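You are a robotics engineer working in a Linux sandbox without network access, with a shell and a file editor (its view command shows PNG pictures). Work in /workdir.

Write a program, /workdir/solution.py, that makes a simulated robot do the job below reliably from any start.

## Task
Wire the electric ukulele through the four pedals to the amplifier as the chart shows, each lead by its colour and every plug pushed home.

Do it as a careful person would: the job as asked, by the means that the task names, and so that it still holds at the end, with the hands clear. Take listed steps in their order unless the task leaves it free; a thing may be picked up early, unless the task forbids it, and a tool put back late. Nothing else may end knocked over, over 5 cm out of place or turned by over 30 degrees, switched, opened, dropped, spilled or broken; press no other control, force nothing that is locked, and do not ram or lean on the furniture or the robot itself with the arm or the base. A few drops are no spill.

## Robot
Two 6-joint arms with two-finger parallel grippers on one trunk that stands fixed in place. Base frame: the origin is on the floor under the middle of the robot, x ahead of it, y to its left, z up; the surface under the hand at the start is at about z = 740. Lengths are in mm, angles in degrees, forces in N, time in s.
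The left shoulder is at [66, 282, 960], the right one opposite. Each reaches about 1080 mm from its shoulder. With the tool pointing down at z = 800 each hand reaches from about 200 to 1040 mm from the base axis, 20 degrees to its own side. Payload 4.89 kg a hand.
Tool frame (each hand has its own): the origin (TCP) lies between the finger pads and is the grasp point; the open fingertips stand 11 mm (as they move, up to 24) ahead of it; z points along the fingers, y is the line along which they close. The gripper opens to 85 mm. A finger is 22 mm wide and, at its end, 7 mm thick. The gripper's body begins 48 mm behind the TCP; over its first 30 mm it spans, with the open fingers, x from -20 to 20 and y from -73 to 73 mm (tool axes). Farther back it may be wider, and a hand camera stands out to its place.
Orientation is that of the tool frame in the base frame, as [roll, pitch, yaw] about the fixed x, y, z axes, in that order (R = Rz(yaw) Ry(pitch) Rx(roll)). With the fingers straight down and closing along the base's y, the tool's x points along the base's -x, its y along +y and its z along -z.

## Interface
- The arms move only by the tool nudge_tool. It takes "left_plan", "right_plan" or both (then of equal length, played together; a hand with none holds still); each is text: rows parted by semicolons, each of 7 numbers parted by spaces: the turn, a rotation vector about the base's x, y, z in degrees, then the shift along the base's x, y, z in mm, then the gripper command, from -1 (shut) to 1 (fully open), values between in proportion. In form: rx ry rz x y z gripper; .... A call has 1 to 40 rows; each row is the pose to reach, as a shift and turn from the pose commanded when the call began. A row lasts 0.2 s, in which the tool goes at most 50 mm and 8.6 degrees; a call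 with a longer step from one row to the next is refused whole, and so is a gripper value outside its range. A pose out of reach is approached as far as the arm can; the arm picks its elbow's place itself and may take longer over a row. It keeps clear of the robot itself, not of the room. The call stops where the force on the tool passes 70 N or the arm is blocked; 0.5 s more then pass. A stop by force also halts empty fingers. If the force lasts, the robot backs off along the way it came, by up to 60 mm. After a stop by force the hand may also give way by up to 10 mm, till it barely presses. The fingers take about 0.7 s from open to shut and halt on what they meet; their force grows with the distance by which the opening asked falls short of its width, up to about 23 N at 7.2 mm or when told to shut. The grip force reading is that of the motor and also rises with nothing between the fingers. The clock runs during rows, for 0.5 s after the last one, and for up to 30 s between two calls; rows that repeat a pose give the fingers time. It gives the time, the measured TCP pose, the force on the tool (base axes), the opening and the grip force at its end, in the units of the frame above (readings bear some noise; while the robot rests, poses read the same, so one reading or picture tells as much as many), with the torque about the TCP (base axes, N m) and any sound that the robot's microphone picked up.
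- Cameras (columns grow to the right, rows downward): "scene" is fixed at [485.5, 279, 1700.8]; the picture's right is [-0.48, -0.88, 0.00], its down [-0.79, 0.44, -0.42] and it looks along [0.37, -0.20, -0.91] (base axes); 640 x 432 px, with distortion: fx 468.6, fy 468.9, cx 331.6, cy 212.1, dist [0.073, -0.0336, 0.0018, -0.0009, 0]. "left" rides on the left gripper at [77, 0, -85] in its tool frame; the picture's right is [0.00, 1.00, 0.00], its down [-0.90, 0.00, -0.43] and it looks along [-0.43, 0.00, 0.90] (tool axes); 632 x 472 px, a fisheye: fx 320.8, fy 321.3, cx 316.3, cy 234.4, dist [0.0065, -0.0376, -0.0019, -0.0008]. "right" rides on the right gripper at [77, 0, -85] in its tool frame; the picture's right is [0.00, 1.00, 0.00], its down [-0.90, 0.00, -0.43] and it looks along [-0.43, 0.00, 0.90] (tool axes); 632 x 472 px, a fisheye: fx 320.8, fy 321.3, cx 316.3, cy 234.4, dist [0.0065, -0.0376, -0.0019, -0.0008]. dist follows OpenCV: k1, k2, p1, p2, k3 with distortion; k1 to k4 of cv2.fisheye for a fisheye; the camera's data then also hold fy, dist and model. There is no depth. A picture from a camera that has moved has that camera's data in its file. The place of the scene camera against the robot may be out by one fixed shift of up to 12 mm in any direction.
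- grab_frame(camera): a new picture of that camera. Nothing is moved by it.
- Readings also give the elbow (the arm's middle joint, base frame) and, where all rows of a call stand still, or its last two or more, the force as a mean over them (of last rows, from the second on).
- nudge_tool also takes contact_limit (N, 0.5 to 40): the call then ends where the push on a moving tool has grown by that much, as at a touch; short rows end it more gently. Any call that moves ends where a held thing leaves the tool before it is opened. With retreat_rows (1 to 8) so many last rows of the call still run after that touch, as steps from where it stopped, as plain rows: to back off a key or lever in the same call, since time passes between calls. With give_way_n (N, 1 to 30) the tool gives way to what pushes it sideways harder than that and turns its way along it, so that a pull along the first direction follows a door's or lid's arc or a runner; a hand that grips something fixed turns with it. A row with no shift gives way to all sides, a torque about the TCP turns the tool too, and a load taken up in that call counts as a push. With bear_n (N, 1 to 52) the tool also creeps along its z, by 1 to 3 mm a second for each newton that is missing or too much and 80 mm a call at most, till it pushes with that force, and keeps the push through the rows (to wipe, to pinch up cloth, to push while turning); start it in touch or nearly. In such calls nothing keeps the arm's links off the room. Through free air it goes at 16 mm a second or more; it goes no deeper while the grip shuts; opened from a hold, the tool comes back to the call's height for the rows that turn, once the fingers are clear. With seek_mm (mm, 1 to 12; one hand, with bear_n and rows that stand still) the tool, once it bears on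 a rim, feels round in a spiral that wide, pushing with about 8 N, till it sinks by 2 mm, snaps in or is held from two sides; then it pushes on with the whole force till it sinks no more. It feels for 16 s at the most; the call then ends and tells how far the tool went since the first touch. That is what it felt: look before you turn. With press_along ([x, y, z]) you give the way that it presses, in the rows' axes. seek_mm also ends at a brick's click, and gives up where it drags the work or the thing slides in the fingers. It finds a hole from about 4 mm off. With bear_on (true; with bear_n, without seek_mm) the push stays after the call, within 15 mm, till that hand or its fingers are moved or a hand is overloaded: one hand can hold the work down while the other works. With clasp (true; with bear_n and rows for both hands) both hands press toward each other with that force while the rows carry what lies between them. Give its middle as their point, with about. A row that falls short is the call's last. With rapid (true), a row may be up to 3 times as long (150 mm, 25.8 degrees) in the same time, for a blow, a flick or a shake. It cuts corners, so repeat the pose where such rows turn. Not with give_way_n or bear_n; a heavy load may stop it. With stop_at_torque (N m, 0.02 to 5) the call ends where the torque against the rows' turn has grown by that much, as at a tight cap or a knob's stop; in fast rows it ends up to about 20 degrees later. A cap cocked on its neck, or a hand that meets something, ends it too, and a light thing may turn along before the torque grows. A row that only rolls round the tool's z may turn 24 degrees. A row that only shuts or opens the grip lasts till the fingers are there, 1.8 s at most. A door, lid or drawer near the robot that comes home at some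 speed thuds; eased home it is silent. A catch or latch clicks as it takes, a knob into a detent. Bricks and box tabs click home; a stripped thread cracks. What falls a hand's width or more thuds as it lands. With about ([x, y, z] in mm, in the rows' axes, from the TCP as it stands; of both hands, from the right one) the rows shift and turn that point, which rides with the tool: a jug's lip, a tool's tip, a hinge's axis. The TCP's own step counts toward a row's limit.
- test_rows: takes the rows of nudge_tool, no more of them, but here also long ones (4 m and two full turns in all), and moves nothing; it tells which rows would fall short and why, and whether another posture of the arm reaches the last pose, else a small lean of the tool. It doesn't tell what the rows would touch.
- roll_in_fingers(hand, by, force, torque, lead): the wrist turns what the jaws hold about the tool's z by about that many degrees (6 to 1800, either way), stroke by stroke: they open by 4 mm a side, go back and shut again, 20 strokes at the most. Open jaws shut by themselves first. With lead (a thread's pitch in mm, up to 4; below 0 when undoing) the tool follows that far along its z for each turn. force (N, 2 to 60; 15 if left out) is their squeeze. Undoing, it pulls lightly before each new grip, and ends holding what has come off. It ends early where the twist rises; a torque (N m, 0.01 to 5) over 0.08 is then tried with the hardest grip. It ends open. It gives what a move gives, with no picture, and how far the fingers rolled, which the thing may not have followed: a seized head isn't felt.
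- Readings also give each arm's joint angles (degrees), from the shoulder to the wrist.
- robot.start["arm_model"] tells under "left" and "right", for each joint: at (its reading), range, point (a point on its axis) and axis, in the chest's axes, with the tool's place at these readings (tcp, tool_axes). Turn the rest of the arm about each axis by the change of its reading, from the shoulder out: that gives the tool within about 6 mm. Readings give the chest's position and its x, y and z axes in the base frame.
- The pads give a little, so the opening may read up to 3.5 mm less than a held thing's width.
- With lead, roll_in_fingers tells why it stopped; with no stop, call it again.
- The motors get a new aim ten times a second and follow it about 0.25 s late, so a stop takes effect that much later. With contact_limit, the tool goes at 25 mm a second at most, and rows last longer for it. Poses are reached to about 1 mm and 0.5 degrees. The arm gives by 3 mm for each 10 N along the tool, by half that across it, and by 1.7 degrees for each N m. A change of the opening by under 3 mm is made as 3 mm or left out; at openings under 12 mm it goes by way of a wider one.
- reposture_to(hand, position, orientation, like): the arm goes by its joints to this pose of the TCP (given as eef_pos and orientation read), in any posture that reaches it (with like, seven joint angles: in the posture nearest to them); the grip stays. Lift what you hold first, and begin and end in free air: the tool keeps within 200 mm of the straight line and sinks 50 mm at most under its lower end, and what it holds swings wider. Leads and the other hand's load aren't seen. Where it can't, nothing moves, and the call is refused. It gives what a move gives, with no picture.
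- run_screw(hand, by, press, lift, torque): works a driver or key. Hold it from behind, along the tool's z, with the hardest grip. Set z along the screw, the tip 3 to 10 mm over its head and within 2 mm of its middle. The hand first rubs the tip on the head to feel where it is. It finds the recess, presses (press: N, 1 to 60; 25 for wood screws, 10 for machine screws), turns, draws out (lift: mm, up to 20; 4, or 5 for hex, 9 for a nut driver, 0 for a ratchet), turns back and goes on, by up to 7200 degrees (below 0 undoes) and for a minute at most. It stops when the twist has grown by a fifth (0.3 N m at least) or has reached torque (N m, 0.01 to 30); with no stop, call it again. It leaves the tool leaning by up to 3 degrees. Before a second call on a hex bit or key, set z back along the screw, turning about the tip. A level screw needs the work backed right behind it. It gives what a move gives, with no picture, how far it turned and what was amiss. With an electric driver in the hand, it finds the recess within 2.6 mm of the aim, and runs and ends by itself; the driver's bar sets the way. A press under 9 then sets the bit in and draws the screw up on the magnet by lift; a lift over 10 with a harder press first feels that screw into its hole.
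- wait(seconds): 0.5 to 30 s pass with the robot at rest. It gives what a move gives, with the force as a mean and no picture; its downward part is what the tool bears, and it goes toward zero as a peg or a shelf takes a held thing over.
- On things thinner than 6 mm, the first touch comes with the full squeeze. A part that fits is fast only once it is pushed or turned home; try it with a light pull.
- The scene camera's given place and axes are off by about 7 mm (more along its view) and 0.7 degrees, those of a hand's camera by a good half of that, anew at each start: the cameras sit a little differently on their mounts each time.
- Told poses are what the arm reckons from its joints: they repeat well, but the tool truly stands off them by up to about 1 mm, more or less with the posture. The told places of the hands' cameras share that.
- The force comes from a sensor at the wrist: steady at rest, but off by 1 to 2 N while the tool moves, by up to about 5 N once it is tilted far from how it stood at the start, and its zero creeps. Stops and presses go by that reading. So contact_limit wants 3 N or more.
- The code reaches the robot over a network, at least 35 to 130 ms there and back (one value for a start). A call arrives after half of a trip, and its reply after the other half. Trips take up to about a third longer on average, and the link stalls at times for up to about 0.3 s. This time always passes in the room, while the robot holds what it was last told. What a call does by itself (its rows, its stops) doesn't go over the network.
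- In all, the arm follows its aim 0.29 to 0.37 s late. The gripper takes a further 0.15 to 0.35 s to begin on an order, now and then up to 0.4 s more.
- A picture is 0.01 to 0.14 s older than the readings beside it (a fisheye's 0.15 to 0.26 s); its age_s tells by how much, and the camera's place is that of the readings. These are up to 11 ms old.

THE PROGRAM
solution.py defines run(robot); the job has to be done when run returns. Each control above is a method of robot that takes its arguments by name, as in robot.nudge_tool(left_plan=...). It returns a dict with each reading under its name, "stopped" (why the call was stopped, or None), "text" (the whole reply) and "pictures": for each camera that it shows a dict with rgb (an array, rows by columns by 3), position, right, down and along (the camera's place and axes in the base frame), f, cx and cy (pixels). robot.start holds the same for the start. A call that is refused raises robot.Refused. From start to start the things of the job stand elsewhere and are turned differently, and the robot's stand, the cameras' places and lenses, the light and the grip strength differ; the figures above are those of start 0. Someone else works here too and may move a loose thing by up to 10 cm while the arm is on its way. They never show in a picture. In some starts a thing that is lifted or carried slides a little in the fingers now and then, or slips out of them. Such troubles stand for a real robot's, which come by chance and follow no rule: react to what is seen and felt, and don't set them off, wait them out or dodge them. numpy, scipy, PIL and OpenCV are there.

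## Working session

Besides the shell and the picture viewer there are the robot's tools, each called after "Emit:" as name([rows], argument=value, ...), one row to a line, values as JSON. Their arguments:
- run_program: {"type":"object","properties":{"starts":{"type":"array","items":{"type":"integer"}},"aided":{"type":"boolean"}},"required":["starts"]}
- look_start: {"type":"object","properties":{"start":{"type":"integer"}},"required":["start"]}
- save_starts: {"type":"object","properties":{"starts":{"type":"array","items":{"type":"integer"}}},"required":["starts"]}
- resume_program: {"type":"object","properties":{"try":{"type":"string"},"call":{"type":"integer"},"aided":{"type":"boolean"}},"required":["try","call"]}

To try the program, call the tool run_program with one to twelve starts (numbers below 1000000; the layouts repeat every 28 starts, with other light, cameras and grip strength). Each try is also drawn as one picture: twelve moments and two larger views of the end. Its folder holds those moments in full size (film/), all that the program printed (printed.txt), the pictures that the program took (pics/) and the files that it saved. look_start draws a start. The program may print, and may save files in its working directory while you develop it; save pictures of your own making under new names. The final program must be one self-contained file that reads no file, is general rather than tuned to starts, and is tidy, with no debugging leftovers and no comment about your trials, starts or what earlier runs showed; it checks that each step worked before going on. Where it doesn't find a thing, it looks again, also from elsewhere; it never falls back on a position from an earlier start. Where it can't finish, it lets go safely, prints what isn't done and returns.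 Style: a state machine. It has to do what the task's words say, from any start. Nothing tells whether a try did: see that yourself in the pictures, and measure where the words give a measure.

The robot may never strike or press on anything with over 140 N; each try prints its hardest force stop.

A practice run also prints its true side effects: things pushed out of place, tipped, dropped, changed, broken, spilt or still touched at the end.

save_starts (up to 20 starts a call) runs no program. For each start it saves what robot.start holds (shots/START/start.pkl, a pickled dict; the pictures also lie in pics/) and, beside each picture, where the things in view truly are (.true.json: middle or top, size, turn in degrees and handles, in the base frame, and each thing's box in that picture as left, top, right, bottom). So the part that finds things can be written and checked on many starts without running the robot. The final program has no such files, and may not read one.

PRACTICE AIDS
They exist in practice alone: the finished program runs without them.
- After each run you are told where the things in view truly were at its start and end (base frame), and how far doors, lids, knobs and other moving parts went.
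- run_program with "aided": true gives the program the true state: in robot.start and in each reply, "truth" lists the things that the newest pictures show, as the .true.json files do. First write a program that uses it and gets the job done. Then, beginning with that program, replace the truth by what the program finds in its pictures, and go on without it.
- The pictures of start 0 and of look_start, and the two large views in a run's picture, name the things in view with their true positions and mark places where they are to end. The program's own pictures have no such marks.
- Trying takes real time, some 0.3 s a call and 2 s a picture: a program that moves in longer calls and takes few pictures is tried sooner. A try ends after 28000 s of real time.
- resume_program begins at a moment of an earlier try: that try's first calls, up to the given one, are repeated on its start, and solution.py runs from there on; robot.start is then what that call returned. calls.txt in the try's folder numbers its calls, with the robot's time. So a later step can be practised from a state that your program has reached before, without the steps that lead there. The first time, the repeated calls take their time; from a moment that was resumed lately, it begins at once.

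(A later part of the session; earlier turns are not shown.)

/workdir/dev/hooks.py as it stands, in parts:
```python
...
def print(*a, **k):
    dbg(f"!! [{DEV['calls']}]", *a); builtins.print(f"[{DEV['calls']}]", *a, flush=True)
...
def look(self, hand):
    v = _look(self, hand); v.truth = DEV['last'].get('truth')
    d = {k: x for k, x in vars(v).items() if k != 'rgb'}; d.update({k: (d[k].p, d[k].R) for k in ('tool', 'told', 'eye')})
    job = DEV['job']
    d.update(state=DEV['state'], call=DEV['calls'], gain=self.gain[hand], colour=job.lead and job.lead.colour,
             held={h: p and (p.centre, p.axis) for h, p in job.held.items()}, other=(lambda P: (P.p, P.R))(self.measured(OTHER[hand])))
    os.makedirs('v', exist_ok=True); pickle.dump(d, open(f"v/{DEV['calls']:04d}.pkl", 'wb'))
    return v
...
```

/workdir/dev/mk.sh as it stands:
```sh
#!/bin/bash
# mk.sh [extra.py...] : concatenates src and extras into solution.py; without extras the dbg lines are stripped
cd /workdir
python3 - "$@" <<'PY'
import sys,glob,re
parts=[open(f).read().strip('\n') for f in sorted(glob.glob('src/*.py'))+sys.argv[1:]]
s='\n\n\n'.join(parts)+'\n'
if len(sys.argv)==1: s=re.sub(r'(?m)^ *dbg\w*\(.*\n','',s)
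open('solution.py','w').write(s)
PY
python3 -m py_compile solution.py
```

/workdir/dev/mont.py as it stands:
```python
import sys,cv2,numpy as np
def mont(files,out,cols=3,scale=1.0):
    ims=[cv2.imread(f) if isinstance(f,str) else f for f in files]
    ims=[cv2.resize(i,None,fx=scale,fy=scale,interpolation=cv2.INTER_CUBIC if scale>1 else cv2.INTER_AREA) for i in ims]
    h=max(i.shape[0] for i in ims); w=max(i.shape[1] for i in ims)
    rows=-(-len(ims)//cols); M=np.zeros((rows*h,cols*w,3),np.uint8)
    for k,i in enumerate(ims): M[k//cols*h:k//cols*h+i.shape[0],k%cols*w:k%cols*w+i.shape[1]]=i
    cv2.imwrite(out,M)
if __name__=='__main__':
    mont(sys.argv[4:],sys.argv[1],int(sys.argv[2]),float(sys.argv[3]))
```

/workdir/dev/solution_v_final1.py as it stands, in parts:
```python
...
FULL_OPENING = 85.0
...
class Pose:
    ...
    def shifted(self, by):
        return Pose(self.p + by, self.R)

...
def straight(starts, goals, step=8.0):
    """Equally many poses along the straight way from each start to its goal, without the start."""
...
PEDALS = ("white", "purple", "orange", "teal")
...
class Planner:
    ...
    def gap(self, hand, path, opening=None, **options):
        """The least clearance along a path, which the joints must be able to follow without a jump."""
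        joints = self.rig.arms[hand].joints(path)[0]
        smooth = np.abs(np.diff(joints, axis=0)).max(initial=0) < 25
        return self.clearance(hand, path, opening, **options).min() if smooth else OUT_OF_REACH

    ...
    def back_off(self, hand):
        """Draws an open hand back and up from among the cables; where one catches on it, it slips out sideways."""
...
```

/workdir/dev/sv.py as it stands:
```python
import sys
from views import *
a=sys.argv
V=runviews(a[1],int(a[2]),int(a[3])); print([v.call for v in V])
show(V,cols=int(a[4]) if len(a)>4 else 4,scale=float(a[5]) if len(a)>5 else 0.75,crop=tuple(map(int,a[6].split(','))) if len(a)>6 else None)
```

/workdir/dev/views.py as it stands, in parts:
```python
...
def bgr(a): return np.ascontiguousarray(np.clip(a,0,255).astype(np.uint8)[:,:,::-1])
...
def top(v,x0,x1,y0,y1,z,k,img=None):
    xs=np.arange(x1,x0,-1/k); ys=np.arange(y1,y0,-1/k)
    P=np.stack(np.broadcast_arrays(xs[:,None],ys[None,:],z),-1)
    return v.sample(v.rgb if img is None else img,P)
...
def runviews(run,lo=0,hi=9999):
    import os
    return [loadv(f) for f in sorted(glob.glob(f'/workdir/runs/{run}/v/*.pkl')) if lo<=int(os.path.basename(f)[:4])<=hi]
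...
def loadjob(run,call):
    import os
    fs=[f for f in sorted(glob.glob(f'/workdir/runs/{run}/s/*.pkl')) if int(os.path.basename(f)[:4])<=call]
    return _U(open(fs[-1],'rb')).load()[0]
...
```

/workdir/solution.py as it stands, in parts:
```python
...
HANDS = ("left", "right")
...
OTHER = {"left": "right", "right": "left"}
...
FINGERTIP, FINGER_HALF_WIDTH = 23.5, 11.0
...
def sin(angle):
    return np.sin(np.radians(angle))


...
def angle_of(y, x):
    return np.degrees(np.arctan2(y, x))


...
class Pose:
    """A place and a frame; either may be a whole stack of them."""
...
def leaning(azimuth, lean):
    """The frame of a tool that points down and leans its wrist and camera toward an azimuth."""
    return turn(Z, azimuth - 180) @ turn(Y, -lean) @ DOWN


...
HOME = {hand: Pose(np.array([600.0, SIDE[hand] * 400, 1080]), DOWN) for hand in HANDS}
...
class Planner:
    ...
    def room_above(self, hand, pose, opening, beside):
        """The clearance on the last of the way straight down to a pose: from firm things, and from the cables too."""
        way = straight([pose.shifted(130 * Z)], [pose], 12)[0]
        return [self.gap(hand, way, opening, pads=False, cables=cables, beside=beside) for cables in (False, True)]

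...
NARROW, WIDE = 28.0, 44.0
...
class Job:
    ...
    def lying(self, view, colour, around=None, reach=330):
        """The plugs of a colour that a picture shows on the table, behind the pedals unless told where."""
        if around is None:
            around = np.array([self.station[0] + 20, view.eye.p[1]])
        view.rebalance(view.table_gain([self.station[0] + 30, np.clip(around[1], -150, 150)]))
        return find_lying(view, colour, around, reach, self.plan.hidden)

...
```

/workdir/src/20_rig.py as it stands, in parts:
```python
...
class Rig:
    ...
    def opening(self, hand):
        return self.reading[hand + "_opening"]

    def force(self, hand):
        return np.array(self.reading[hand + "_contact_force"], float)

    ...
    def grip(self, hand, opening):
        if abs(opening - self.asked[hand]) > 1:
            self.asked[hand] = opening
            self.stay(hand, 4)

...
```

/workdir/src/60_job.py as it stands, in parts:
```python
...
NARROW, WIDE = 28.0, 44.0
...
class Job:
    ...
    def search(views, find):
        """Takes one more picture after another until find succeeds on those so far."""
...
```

```bash
cd /workdir; cp solution.py dev/solution_v_final2.py
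cat > dev/t500.py <<'E'
from views import *
job=loadjob('033_start500',704)
job.rig.robot=None
V=runviews('033_start500',692,704)
print(job.plan.solid['chart'].pose.p, job.plan.solid['chart'].half, job.rig.arms['left'].limits)
for v in V[:2]:
    for p in job.lying(v,'yellow'):
        print(v.call,p.centre.round(),round(angle_of(p.axis[1],p.axis[0])))
        for hand in HANDS:
            for flip in (0,180):
                out=[]
                for lean in (0,-12,12,24,36,-24):
                    R=leaning(angle_of(p.axis[1],p.axis[0])+flip,lean)
                    spot=np.r_[p.centre[:2],742]
                    pose=Pose(spot-FINGERTIP*R[:,2]+11*sin(abs(lean))*Z,R)
                    out.append(round(job.plan.room_above(hand,pose,NARROW,HOME[OTHER[hand]])[0]))
                print('  ',hand,flip,out)
ims=[]
for v in runviews('033_start520',239,243):
    ims.append(cv2.resize(bgr(v.rgb*1.6)[120:472,0:330],None,fx=2,fy=2,interpolation=cv2.INTER_CUBIC))
mont(ims,'/tmp/a.png',3,1.0)
E
dev/py t500.py; ls runs/033_start520 runs/033_start520/film; sed -n 220,263p runs/033_start520/calls.txt | cut -c1-200
```

```text
[1176.31916461 -180.79898508  874.23393759] [  1.5 210.  155. ] [[-170.  170.]
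 [ -95.  112.]
 [   2.  164.]
 [ -66.  273.]
 [-170.  170.]
 [-175.  175.]]
694 [891.  38. 747.] -19
   left 0 [-1000, -1000, -1000, -1000, -1000, -1000]
   left 180 [-1000, -1000, 28, 26, 8, -1000]
   right 0 [-1000, -1000, -1000, -1000, -1000, 28]
   right 180 [-1000, -1000, -1000, 26, 8, -1000]
694 [990. -54. 747.] 2
   left 0 [-1000, -1000, -1000, -1000, -1000, -1000]
   left 180 [-1000, -1000, -1000, -1000, -1000, -1000]
   right 0 [-1000, -1000, -1000, -1000, -1000, 28]
   right 180 [-1000, -1000, -1000, 28, 20, -1000]
698 [891.  37. 747.] -16
   left 0 [-1000, -1000, -1000, -1000, -1000, -1000]
   left 180 [-1000, -1000, 28, 24, 6, -1000]
   right 0 [-1000, -1000, -1000, -1000, -1000, 28]
   right 180 [-1000, -1000, -1000, 24, 6, -1000]
698 [990. -54. 747.] 7
   left 0 [-1000, -1000, -1000, -1000, -1000, -1000]
   left 180 [-1000, -1000, -1000, -1000, -1000, -1000]
   right 0 [-1000, -1000, -1000, -1000, -1000, 28]
   right 180 [-1000, -1000, -1000, 28, 24, -1000]
runs/033_start520:
calls.txt
film
film.png
log.txt
pics
printed.txt
s
solution.py
v

runs/033_start520/film:
00_0s.png
01_53s.png
02_143s.png
03_207s.png
04_337s.png
05_539s.png
06_858s.png
07_1122s.png
08_1387s.png
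09_1622s.png
10_2001s.png
11_2367s.png
220 588.8 s nudge_tool
221 588.9 s grab_frame
222 591.1 s nudge_tool
223 591.2 s grab_frame
224 593.6 s nudge_tool
225 595.0 s nudge_tool
226 599.9 s nudge_tool
227 602.0 s nudge_tool
228 603.7 s nudge_tool
229 605.0 s nudge_tool
230 606.7 s nudge_tool
231 608.1 s nudge_tool
232 610.3 s nudge_tool
233 611.7 s nudge_tool
234 614.2 s nudge_tool
235 615.5 s nudge_tool
236 617.3 s nudge_tool
237 618.6 s nudge_tool
238 621.1 s nudge_tool
239 621.2 s grab_frame
240 623.4 s nudge_tool
241 623.5 s grab_frame
242 625.1 s nudge_tool
243 625.2 s grab_frame
244 627.4 s nudge_tool
245 636.8 s nudge_tool
246 638.7 s nudge_tool
247 640.3 s nudge_tool
248 642.2 s nudge_tool
249 648.1 s nudge_tool
250 650.3 s nudge_tool
251 651.6 s nudge_tool
252 653.0 s nudge_tool
253 655.1 s nudge_tool
254 658.2 s nudge_tool
255 660.2 s nudge_tool
256 661.5 s nudge_tool
257 663.5 s nudge_tool
258 666.6 s nudge_tool
259 668.5 s nudge_tool
260 678.3 s nudge_tool
261 681.1 s nudge_tool
262 682.5 s nudge_tool
263 686.7 s nudge_tool
```

View /tmp/a.png

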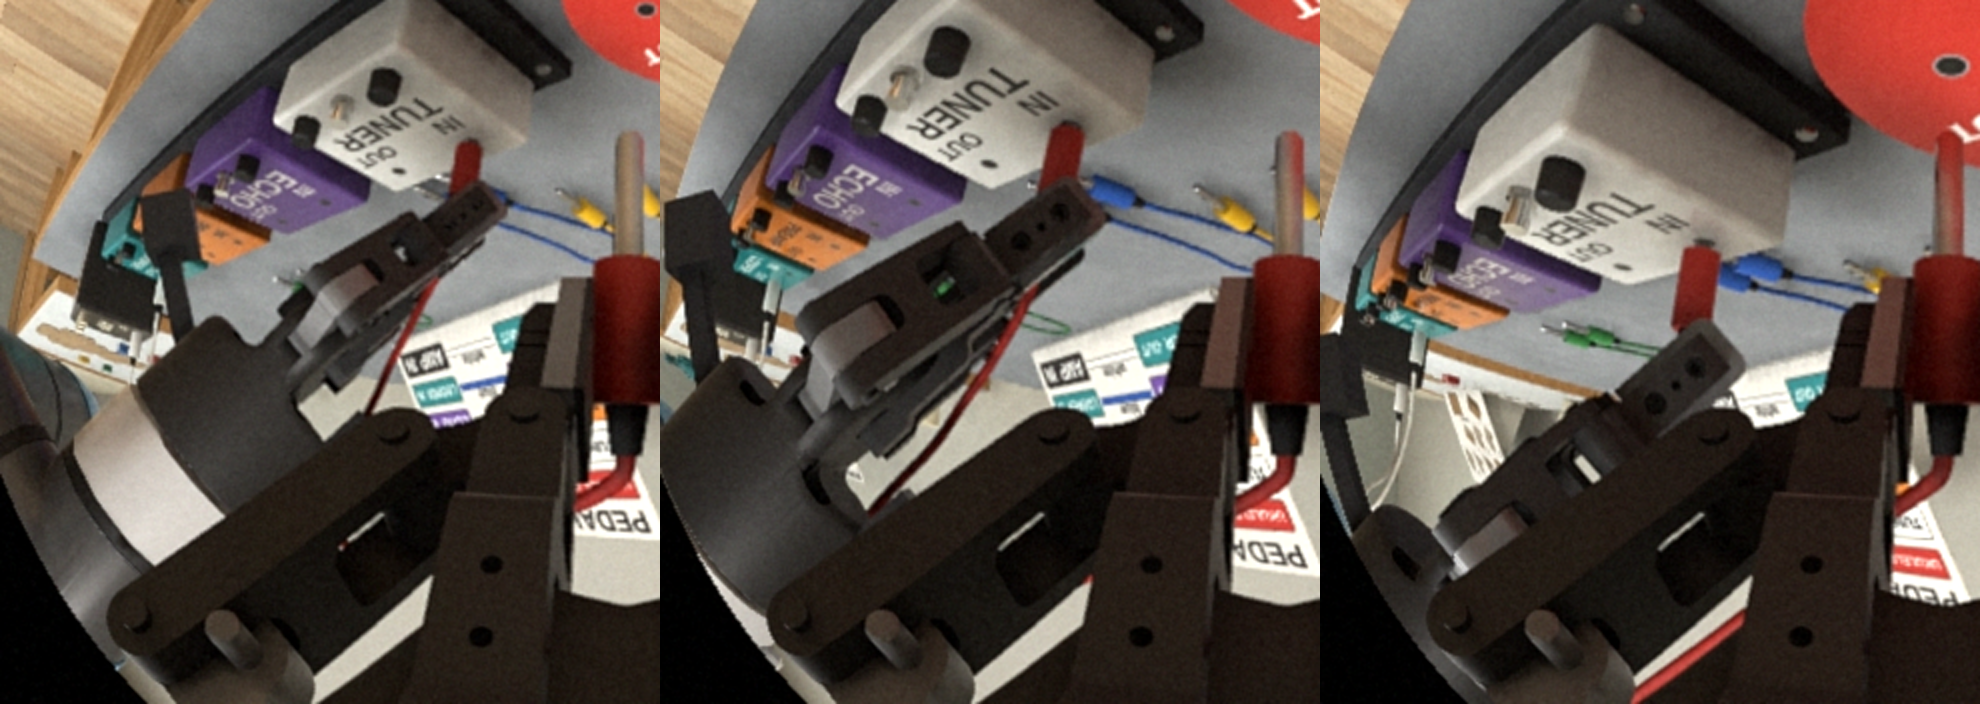

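```bash
cd /workdir; ls runs/033_start520/s | sed -n 15,32p; cat > dev/x.py <<'E'
RESUME='/workdir/runs/033_start520/s/0237_insert.pkl'
def AT(job,name):
    rig=job.rig; h='right'
    print('opening',rig.opening(h),rig.asked[h],rig.aim[h].p.round(),rig.force(h))
    rig.look(h)
    rig.grip(h,FULL_OPENING); print('opening',rig.opening(h),rig.force(h)); rig.look(h)
    try:
        job.plan.back_off(h); print('free')
    except Setback as e: print(e)
    rig.look(h)
    return False
E
dev/mk.sh dev/hooks.py dev/x.py
```

```text
0143_pick_up.pkl
0153_take.pkl
0165_dangle.pkl
0169_take.pkl
0174_find.pkl
0179_pick_up.pkl
0188_take.pkl
0203_dangle.pkl
0207_take.pkl
0218_insert.pkl
0237_insert.pkl
0261_find.pkl
0262_find.pkl
0266_pick_up.pkl
0276_take.pkl
0281_find.pkl
0285_pick_up.pkl
0295_take.pkl
```

Emit:
resume_program(try="033_start520", call=237, aided=true)

```text
start 520: the program ran to its end; ended at 635 s after 7 calls; force stops 0; side effects: red patch a is still touched; picture: runs/035_start520/film.png
truly, at the start (base frame, mm): red lead middle [936.0, -161.0, 743.0]; red plug middle [819.0, -169.0, 747.0], turned -74.0 degrees; red plug middle [833.0, -217.0, 747.0], turned -74.0 degrees; yellow lead middle [997.0, 103.0, 743.0]; yellow plug middle [884.0, 136.0, 747.0], turned -97.0 degrees; yellow plug middle [880.0, 87.0, 747.0], turned -92.0 degrees; green lead middle [996.0, -291.0, 743.0]; green plug middle [881.0, -264.0, 747.0], turned -91.0 degrees; green plug middle [880.0, -314.0, 747.0], turned -91.0 degrees; blue lead middle [933.0, 40.0, 743.0]; blue plug middle [816.0, 34.0, 747.0], turned -75.0 degrees; blue plug middle [829.0, -14.0, 747.0], turned -75.0 degrees; white lead middle [943.0, -64.0, 743.0]; white plug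 middle [825.0, -70.0, 747.0], turned -75.0 degrees; white plug middle [838.0, -118.0, 747.0], turned -75.0 degrees; practice amplifier middle [691.0, -447.0, 795.0], turned -83.0 degrees
truly, at the end (base frame, mm): red lead middle [723.0, 197.0, 897.0]; red plug middle [747.0, 289.0, 916.0], turned -106.0 degrees; red plug middle [713.0, 133.0, 801.0], turned -152.0 degrees; yellow lead middle [997.0, 103.0, 743.0]; yellow plug middle [884.0, 136.0, 747.0], turned -97.0 degrees; yellow plug middle [880.0, 87.0, 747.0], turned -92.0 degrees; green lead middle [996.0, -291.0, 743.0]; green plug middle [881.0, -264.0, 747.0], turned -91.0 degrees; green plug middle [880.0, -314.0, 747.0], turned -91.0 degrees; blue lead middle [930.0, 42.0, 743.0]; blue plug middle [815.0, 36.0, 747.0], turned -76.0 degrees; blue plug middle [820.0, 4.0, 747.0], turned -84.0 degrees; white lead middle [695.0, -338.0, 921.0]; white plug middle [713.0, -313.0, 796.0], turned -56.0 degrees; white plug middle [720.0, -409.0, 844.0], turned 168.0 degrees; electric ukulele middle [902.0, 309.0, 763.0], turned -177.0 degrees
[237] opening 27.9 28.0 [705. 135. 847.] [ 2.6  5.7 -7.7]
[239] opening 85.1 [ 0.3  0.9 -1.4]
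[243] free
[244] END time 634.5 real 607
```

```bash
cd /workdir; cat runs/035_start520/log.txt; dev/py sv.py 035_start520 0 999 3 1.0
```

```text
[237] t=0 real=585 insert red
!! [237] opening 27.9 28.0 [705. 135. 847.] [ 2.6  5.7 -7.7]
!! [239] opening 85.1 [ 0.3  0.9 -1.4]
   [241]  stopped in row 1 (right hand): the force on the tool changed by as much as was asked; the commanded pose now lies on the row's line, as far along as the tool got
CAUGHT right [700. 132. 853.] [699. 134. 845.] [ 2.3  3.6 -6. ]
!! [243] free
!! [244] END time 634.5 real 607
[238, 240, 244]
```

View /tmp/a.png

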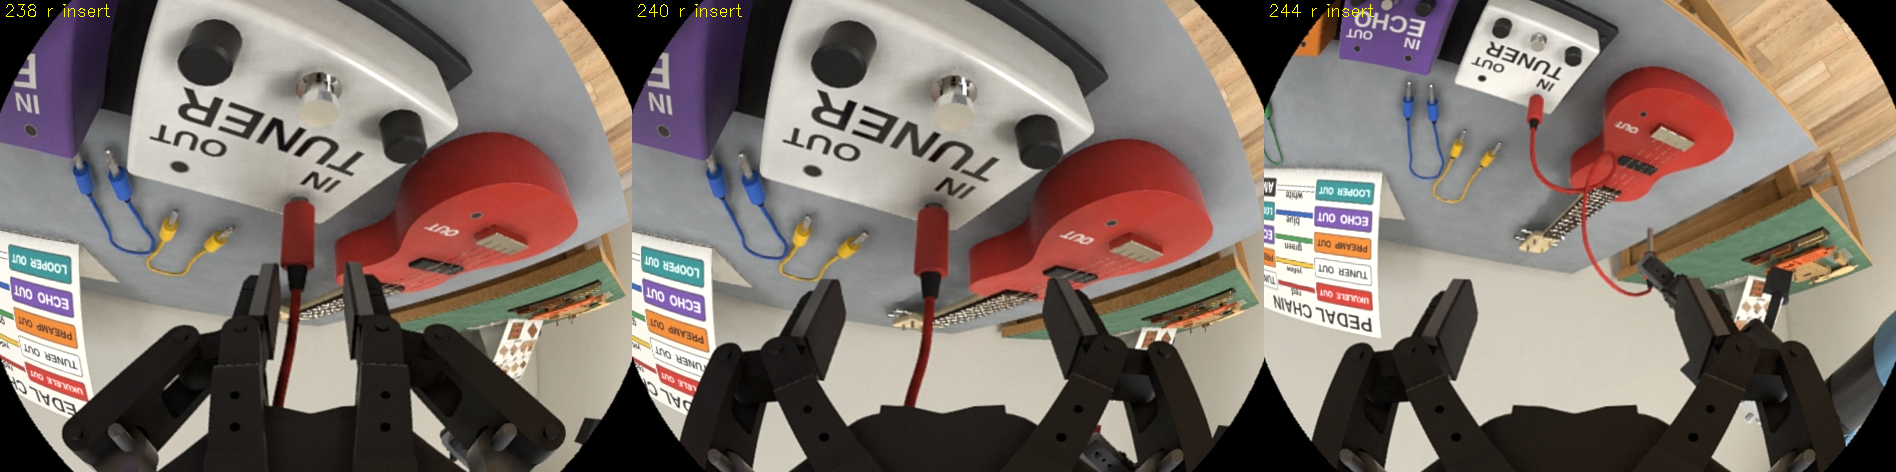

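```bash
cd /workdir; cat > dev/x.py <<'E'
RESUME='/workdir/runs/033_start520/s/0237_insert.pkl'
def AT(job,name):
    rig=job.rig; h='right'
    for o in (NARROW,WIDE+16):
        rig.grip(h,o); print('opening',rig.opening(h),rig.force(h))
        try:
            job.plan.back_off(h); print('free'); break
        except Setback as e: print(e)
    rig.look(h)
    return False
E
dev/mk.sh dev/hooks.py dev/x.py
cat > dev/reachmap.py <<'E'
from views import *
job=loadjob('033_start500',704)
for k in list(job.plan.solid):
    if k not in PEDALS+('table',): del job.plan.solid[k]
job.plan.cables={}
def ok(x,y,az,leans):
    for hand in HANDS:
        for lean in leans:
            R=leaning(az,lean); spot=np.array([x,y,742.])
            pose=Pose(spot-FINGERTIP*R[:,2]+11*sin(abs(lean))*Z,R)
            way=straight([pose.shifted(130*Z)],[pose],30)[0]
            if job.plan.gap(hand,way,NARROW,pads=False,cables=False,beside=HOME[OTHER[hand]])>4: return True
    return False
for y in (0,120,250):
  for x in (790,830,870,910,950,1000):
    print(y,x,*[''.join('#' if ok(x,y,az,L) else '.' for az in range(0,360,15)) for L in ((0,-12,12,24,36),(0,-12,12,-24,24,-36,36))])
E
dev/py reachmap.py; grep -h "lying err" runs/033_*/log.txt | python3 -c "
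import sys,re,ast
n=0;b=0
for l in sys.stdin:
    e=ast.literal_eval(re.search(r'err (\[.*?\])',l).group(1)); n+=len(e); b+=sum(12<x<30 for x in e)
print(n,b)"; grep -c "in the way" runs/033_*/log.txt
```

```text
0 790 ######.###########.##### ######.###########.#####
0 830 ######################## ########################
0 870 ######################## ########################
0 910 #####.#############.#### ########################
0 950 .......###########...... ######.###########.#####
0 1000 ........#########....... #.###...#########...###.
120 790 ######.###########.##### ######.###########.#####
120 830 ######################## ########################
120 870 #######################. ########################
120 910 #######################. #######################.
120 950 ###...##########....###. ####..##########..#####.
120 1000 .......########......... ###....########....####.
250 790 .####################### ########################
250 830 .####################### .#######################
250 870 .####################### .#######################
250 910 .####################### .#######################
250 950 .####################### .#######################
250 1000 .#.....#########......## .###...#########...#####
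736 11
runs/033_start500/log.txt:8
runs/033_start505/log.txt:0
runs/033_start510/log.txt:1
runs/033_start515/log.txt:0
runs/033_start520/log.txt:0
runs/033_start525/log.txt:8
```

Emit:
resume_program(try="033_start520", call=237, aided=true)

```text
start 520: the program ran to its end; ended at 633 s after 6 calls; force stops 0; side effects: red patch a is still touched; picture: runs/036_start520/film.png
truly, at the start (base frame, mm): red lead middle [936.0, -161.0, 743.0]; red plug middle [819.0, -169.0, 747.0], turned -74.0 degrees; red plug middle [833.0, -217.0, 747.0], turned -74.0 degrees; yellow lead middle [997.0, 103.0, 743.0]; yellow plug middle [884.0, 136.0, 747.0], turned -97.0 degrees; yellow plug middle [880.0, 87.0, 747.0], turned -92.0 degrees; green lead middle [996.0, -291.0, 743.0]; green plug middle [881.0, -264.0, 747.0], turned -91.0 degrees; green plug middle [880.0, -314.0, 747.0], turned -91.0 degrees; blue lead middle [933.0, 40.0, 743.0]; blue plug middle [816.0, 34.0, 747.0], turned -75.0 degrees; blue plug middle [829.0, -14.0, 747.0], turned -75.0 degrees; white lead middle [943.0, -64.0, 743.0]; white plug middle [825.0, -70.0, 747.0], turned -75.0 degrees; white plug middle [838.0, -118.0, 747.0], turned -75.0 degrees; practice amplifier middle [691.0, -447.0, 795.0], turned -83.0 degrees
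truly, at the end (base frame, mm): red lead middle [756.0, 159.0, 927.0]; red plug middle [746.0, 285.0, 916.0], turned -106.0 degrees; red plug middle [714.0, 133.0, 812.0], turned -152.0 degrees; yellow lead middle [997.0, 103.0, 743.0]; yellow plug middle [884.0, 136.0, 747.0], turned -97.0 degrees; yellow plug middle [880.0, 87.0, 747.0], turned -92.0 degrees; green lead middle [996.0, -291.0, 743.0]; green plug middle [881.0, -264.0, 747.0], turned -91.0 degrees; green plug middle [880.0, -314.0, 747.0], turned -91.0 degrees; blue lead middle [930.0, 42.0, 743.0]; blue plug middle [815.0, 36.0, 747.0], turned -76.0 degrees; blue plug middle [820.0, 4.0, 747.0], turned -84.0 degrees; white lead middle [695.0, -338.0, 921.0]; white plug middle [713.0, -313.0, 796.0], turned -56.0 degrees; white plug middle [720.0, -409.0, 844.0], turned 168.0 degrees; electric ukulele middle [902.0, 309.0, 763.0], turned -177.0 degrees
[237] opening 27.9 [ 2.6  5.7 -7.7]
[242] free
[243] END time 632.9 real 24
```

```bash
cd /workdir; grep -n -B6 "in the way" runs/033_start525/log.txt runs/033_start510/log.txt | cut -d/ -f2- | cut -c1-170 | grep -v "stopped in row" | head -90
```

```text
033_start525/log.txt-39-pinch right -16.5 [858.5   1.9 747.2] 6.0 [  9.6 -30.5  18.5]
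033_start525/log.txt-40-pinch right -16.5 [858.5   1.9 747.2] 6.0 [  9.6 -30.5  18.5]
033_start525/log.txt-41-[85] t=197 real=210 pick_up white
033_start525/log.txt-42-   lying err [1.0, 1.7] true [[842.0, -6.0, 747.0], [862.0, -8.0, 747.0]]
033_start525/log.txt-43-pinch right -19.5 [837.   3. 748.] 14.0 [-3.4 -2.1 18.5]
033_start525/log.txt:45:!! [92] pick_up: something is in the way of the right hand's fingers
--
033_start525/log.txt-50-pinch right -16.7 [859.8   1.7 747.2] 6.0 [  8.9 -30.7  18.5]
033_start525/log.txt-51-pinch right -16.7 [859.8   1.7 747.2] 6.0 [  8.9 -30.7  18.5]
033_start525/log.txt-52-[99] t=244 real=244 pick_up white
033_start525/log.txt-53-   lying err [1.2, 1.1] true [[842.0, -6.0, 747.0], [863.0, -8.0, 747.0]]
033_start525/log.txt-54-pinch right -20.4 [860.3   2.7 747.3] 6.0 [  9.2 -30.6  18.5]
033_start525/log.txt:56:!! [105] pick_up: something is in the way of the right hand's fingers
--
033_start525/log.txt-61-pinch left -20.8 [860.8   3.  747.1] 14.0 [ 0.   0.  18.5]
033_start525/log.txt-62-pinch left -20.8 [860.8   3.  747.1] 14.0 [ 0.   0.  18.5]
033_start525/log.txt-63-[112] t=286 real=276 pick_up white
033_start525/log.txt-64-   lying err [1.0, 1.3] true [[842.0, -6.0, 747.0], [863.0, -8.0, 747.0]]
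033_start525/log.txt-65-pinch left -20.5 [860.4   2.4 747.4] 14.0 [ 0.   0.  18.5]
033_start525/log.txt:67:!! [119] pick_up: something is in the way of the left hand's fingers
--
033_start525/log.txt-119-pinch left -19.6 [822.8  34.8 747.2] 14.0 [-3.3 -2.2 18.5]
033_start525/log.txt-120-pinch left -19.6 [822.8  34.8 747.2] 14.0 [-3.3 -2.2 18.5]
033_start525/log.txt-121-[232] t=623 real=641 pick_up blue
033_start525/log.txt-122-   lying err [1.4, 2.2] true [[828.0, 25.0, 747.0], [848.0, 16.0, 747.0]]
033_start525/log.txt-123-pinch left -16.8 [820.8  33.4 747.1] 14.0 [-3.4 -2.1 18.5]
033_start525/log.txt:125:!! [240] pick_up: something is in the way of the left hand's fingers
--
033_start525/log.txt-130-pinch left -24.3 [846.6  27.2 747.2] 14.0 [ 3.9  0.9 18.5]
033_start525/log.txt-131-pinch left -24.3 [846.6  27.2 747.2] 14.0 [ 3.9  0.9 18.5]
033_start525/log.txt-132-[246] t=672 real=678 pick_up blue
033_start525/log.txt-133-   lying err [0.5, 1.4] true [[828.0, 25.0, 747.0], [849.0, 17.0, 747.0]]
033_start525/log.txt-134-pinch left -27.3 [847.4  26.7 747.2] 14.0 [ 3.9  0.8 18.5]
033_start525/log.txt:136:!! [253] pick_up: something is in the way of the left hand's fingers
--
033_start525/log.txt-141-pinch right -35.3 [846.7  27.4 747.2] 6.0 [ 15.9 -34.2  20.3]
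033_start525/log.txt-142-pinch right -35.3 [846.7  27.4 747.2] 6.0 [ 15.9 -34.2  20.3]
033_start525/log.txt-143-[259] t=718 real=712 pick_up blue
033_start525/log.txt-144-   lying err [7.2, 2.9] true [[828.0, 24.0, 747.0], [849.0, 16.0, 747.0]]
033_start525/log.txt-145-pinch right -33.1 [821.1  32.8 747.2] 14.0 [-3.7 -1.6 18.5]
033_start525/log.txt:147:!! [266] pick_up: something is in the way of the right hand's fingers
--
033_start525/log.txt-165-pinch left 11.9 [843.8  55.3 747.2] 6.0 [-2.  31.9 18.5]
033_start525/log.txt-166-pinch left 11.9 [843.8  55.3 747.2] 6.0 [-2.  31.9 18.5]
033_start525/log.txt-167-[291] t=836 real=819 pick_up green
033_start525/log.txt-168-   lying err [26.7, 18.4] true [[857.0, 42.0, 761.0], [843.0, 63.0, 747.0]]
033_start525/log.txt-169-pinch left -25.1 [844.5  54.5 747.1] 14.0 [ 0.   0.  18.5]
033_start525/log.txt:171:!! [299] pick_up: something is in the way of the left hand's fingers
--
033_start525/log.txt-176-pinch left 11.1 [832.2  55.1 747.2] 6.0 [-13.2  30.2  18.5]
033_start525/log.txt-177-pinch left 11.1 [832.2  55.1 747.2] 6.0 [-13.2  30.2  18.5]
033_start525/log.txt-178-[306] t=889 real=861 pick_up green
033_start525/log.txt-179-   lying err [10.1, 1.5] true [[851.0, 40.0, 755.0], [831.0, 64.0, 748.0]]
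033_start525/log.txt-180-pinch left 1.5 [845.3  27.6 747.3] 6.0 [21.7 23.5 18.5]
033_start525/log.txt:182:!! [313] pick_up: something is in the way of the left hand's fingers
--
033_start510/log.txt-124-pinch left -20.5 [858.9  -2.  747.1] 6.0 [21.6 16.3 20.3]
033_start510/log.txt-125-pinch left -20.5 [858.9  -2.  747.1] 6.0 [21.6 16.3 20.3]
033_start510/log.txt-126-[259] t=707 real=793 pick_up blue
033_start510/log.txt-127-   lying err [1.2, 3.1] true [[860.0, 17.0, 747.0], [869.0, 3.0, 747.0]]
033_start510/log.txt-128-pinch left -18.1 [847.6  13.2 747.1] 14.0 [-0.9  3.9 18.5]
033_start510/log.txt:130:!! [267] pick_up: something is in the way of the left hand's fingers
```

```bash
cd /workdir; cat > dev/t.py <<'E'
from views import *
V=[runviews('033_start525',86,91)[0],runviews('033_start525',233,239)[0],runviews('033_start525',292,298)[-1],runviews('033_start525',307,312)[-1],runviews('033_start510',260,266)[-1],runviews('033_start500',312,320)[-1],runviews('033_start500',522,528)[-1]]
ims=[]
for v,(x,y) in zip(V,[(850,0),(835,25),(850,50),(845,50),(862,8),(865,120),(870,130)]):
    ims.append(bgr(top(v,x-110,x+110,y-110,y+110,744,2)*1.2))
mont(ims,'/tmp/a.png',4,1.0)
E
dev/py t.py
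```

```text
(no output)
```

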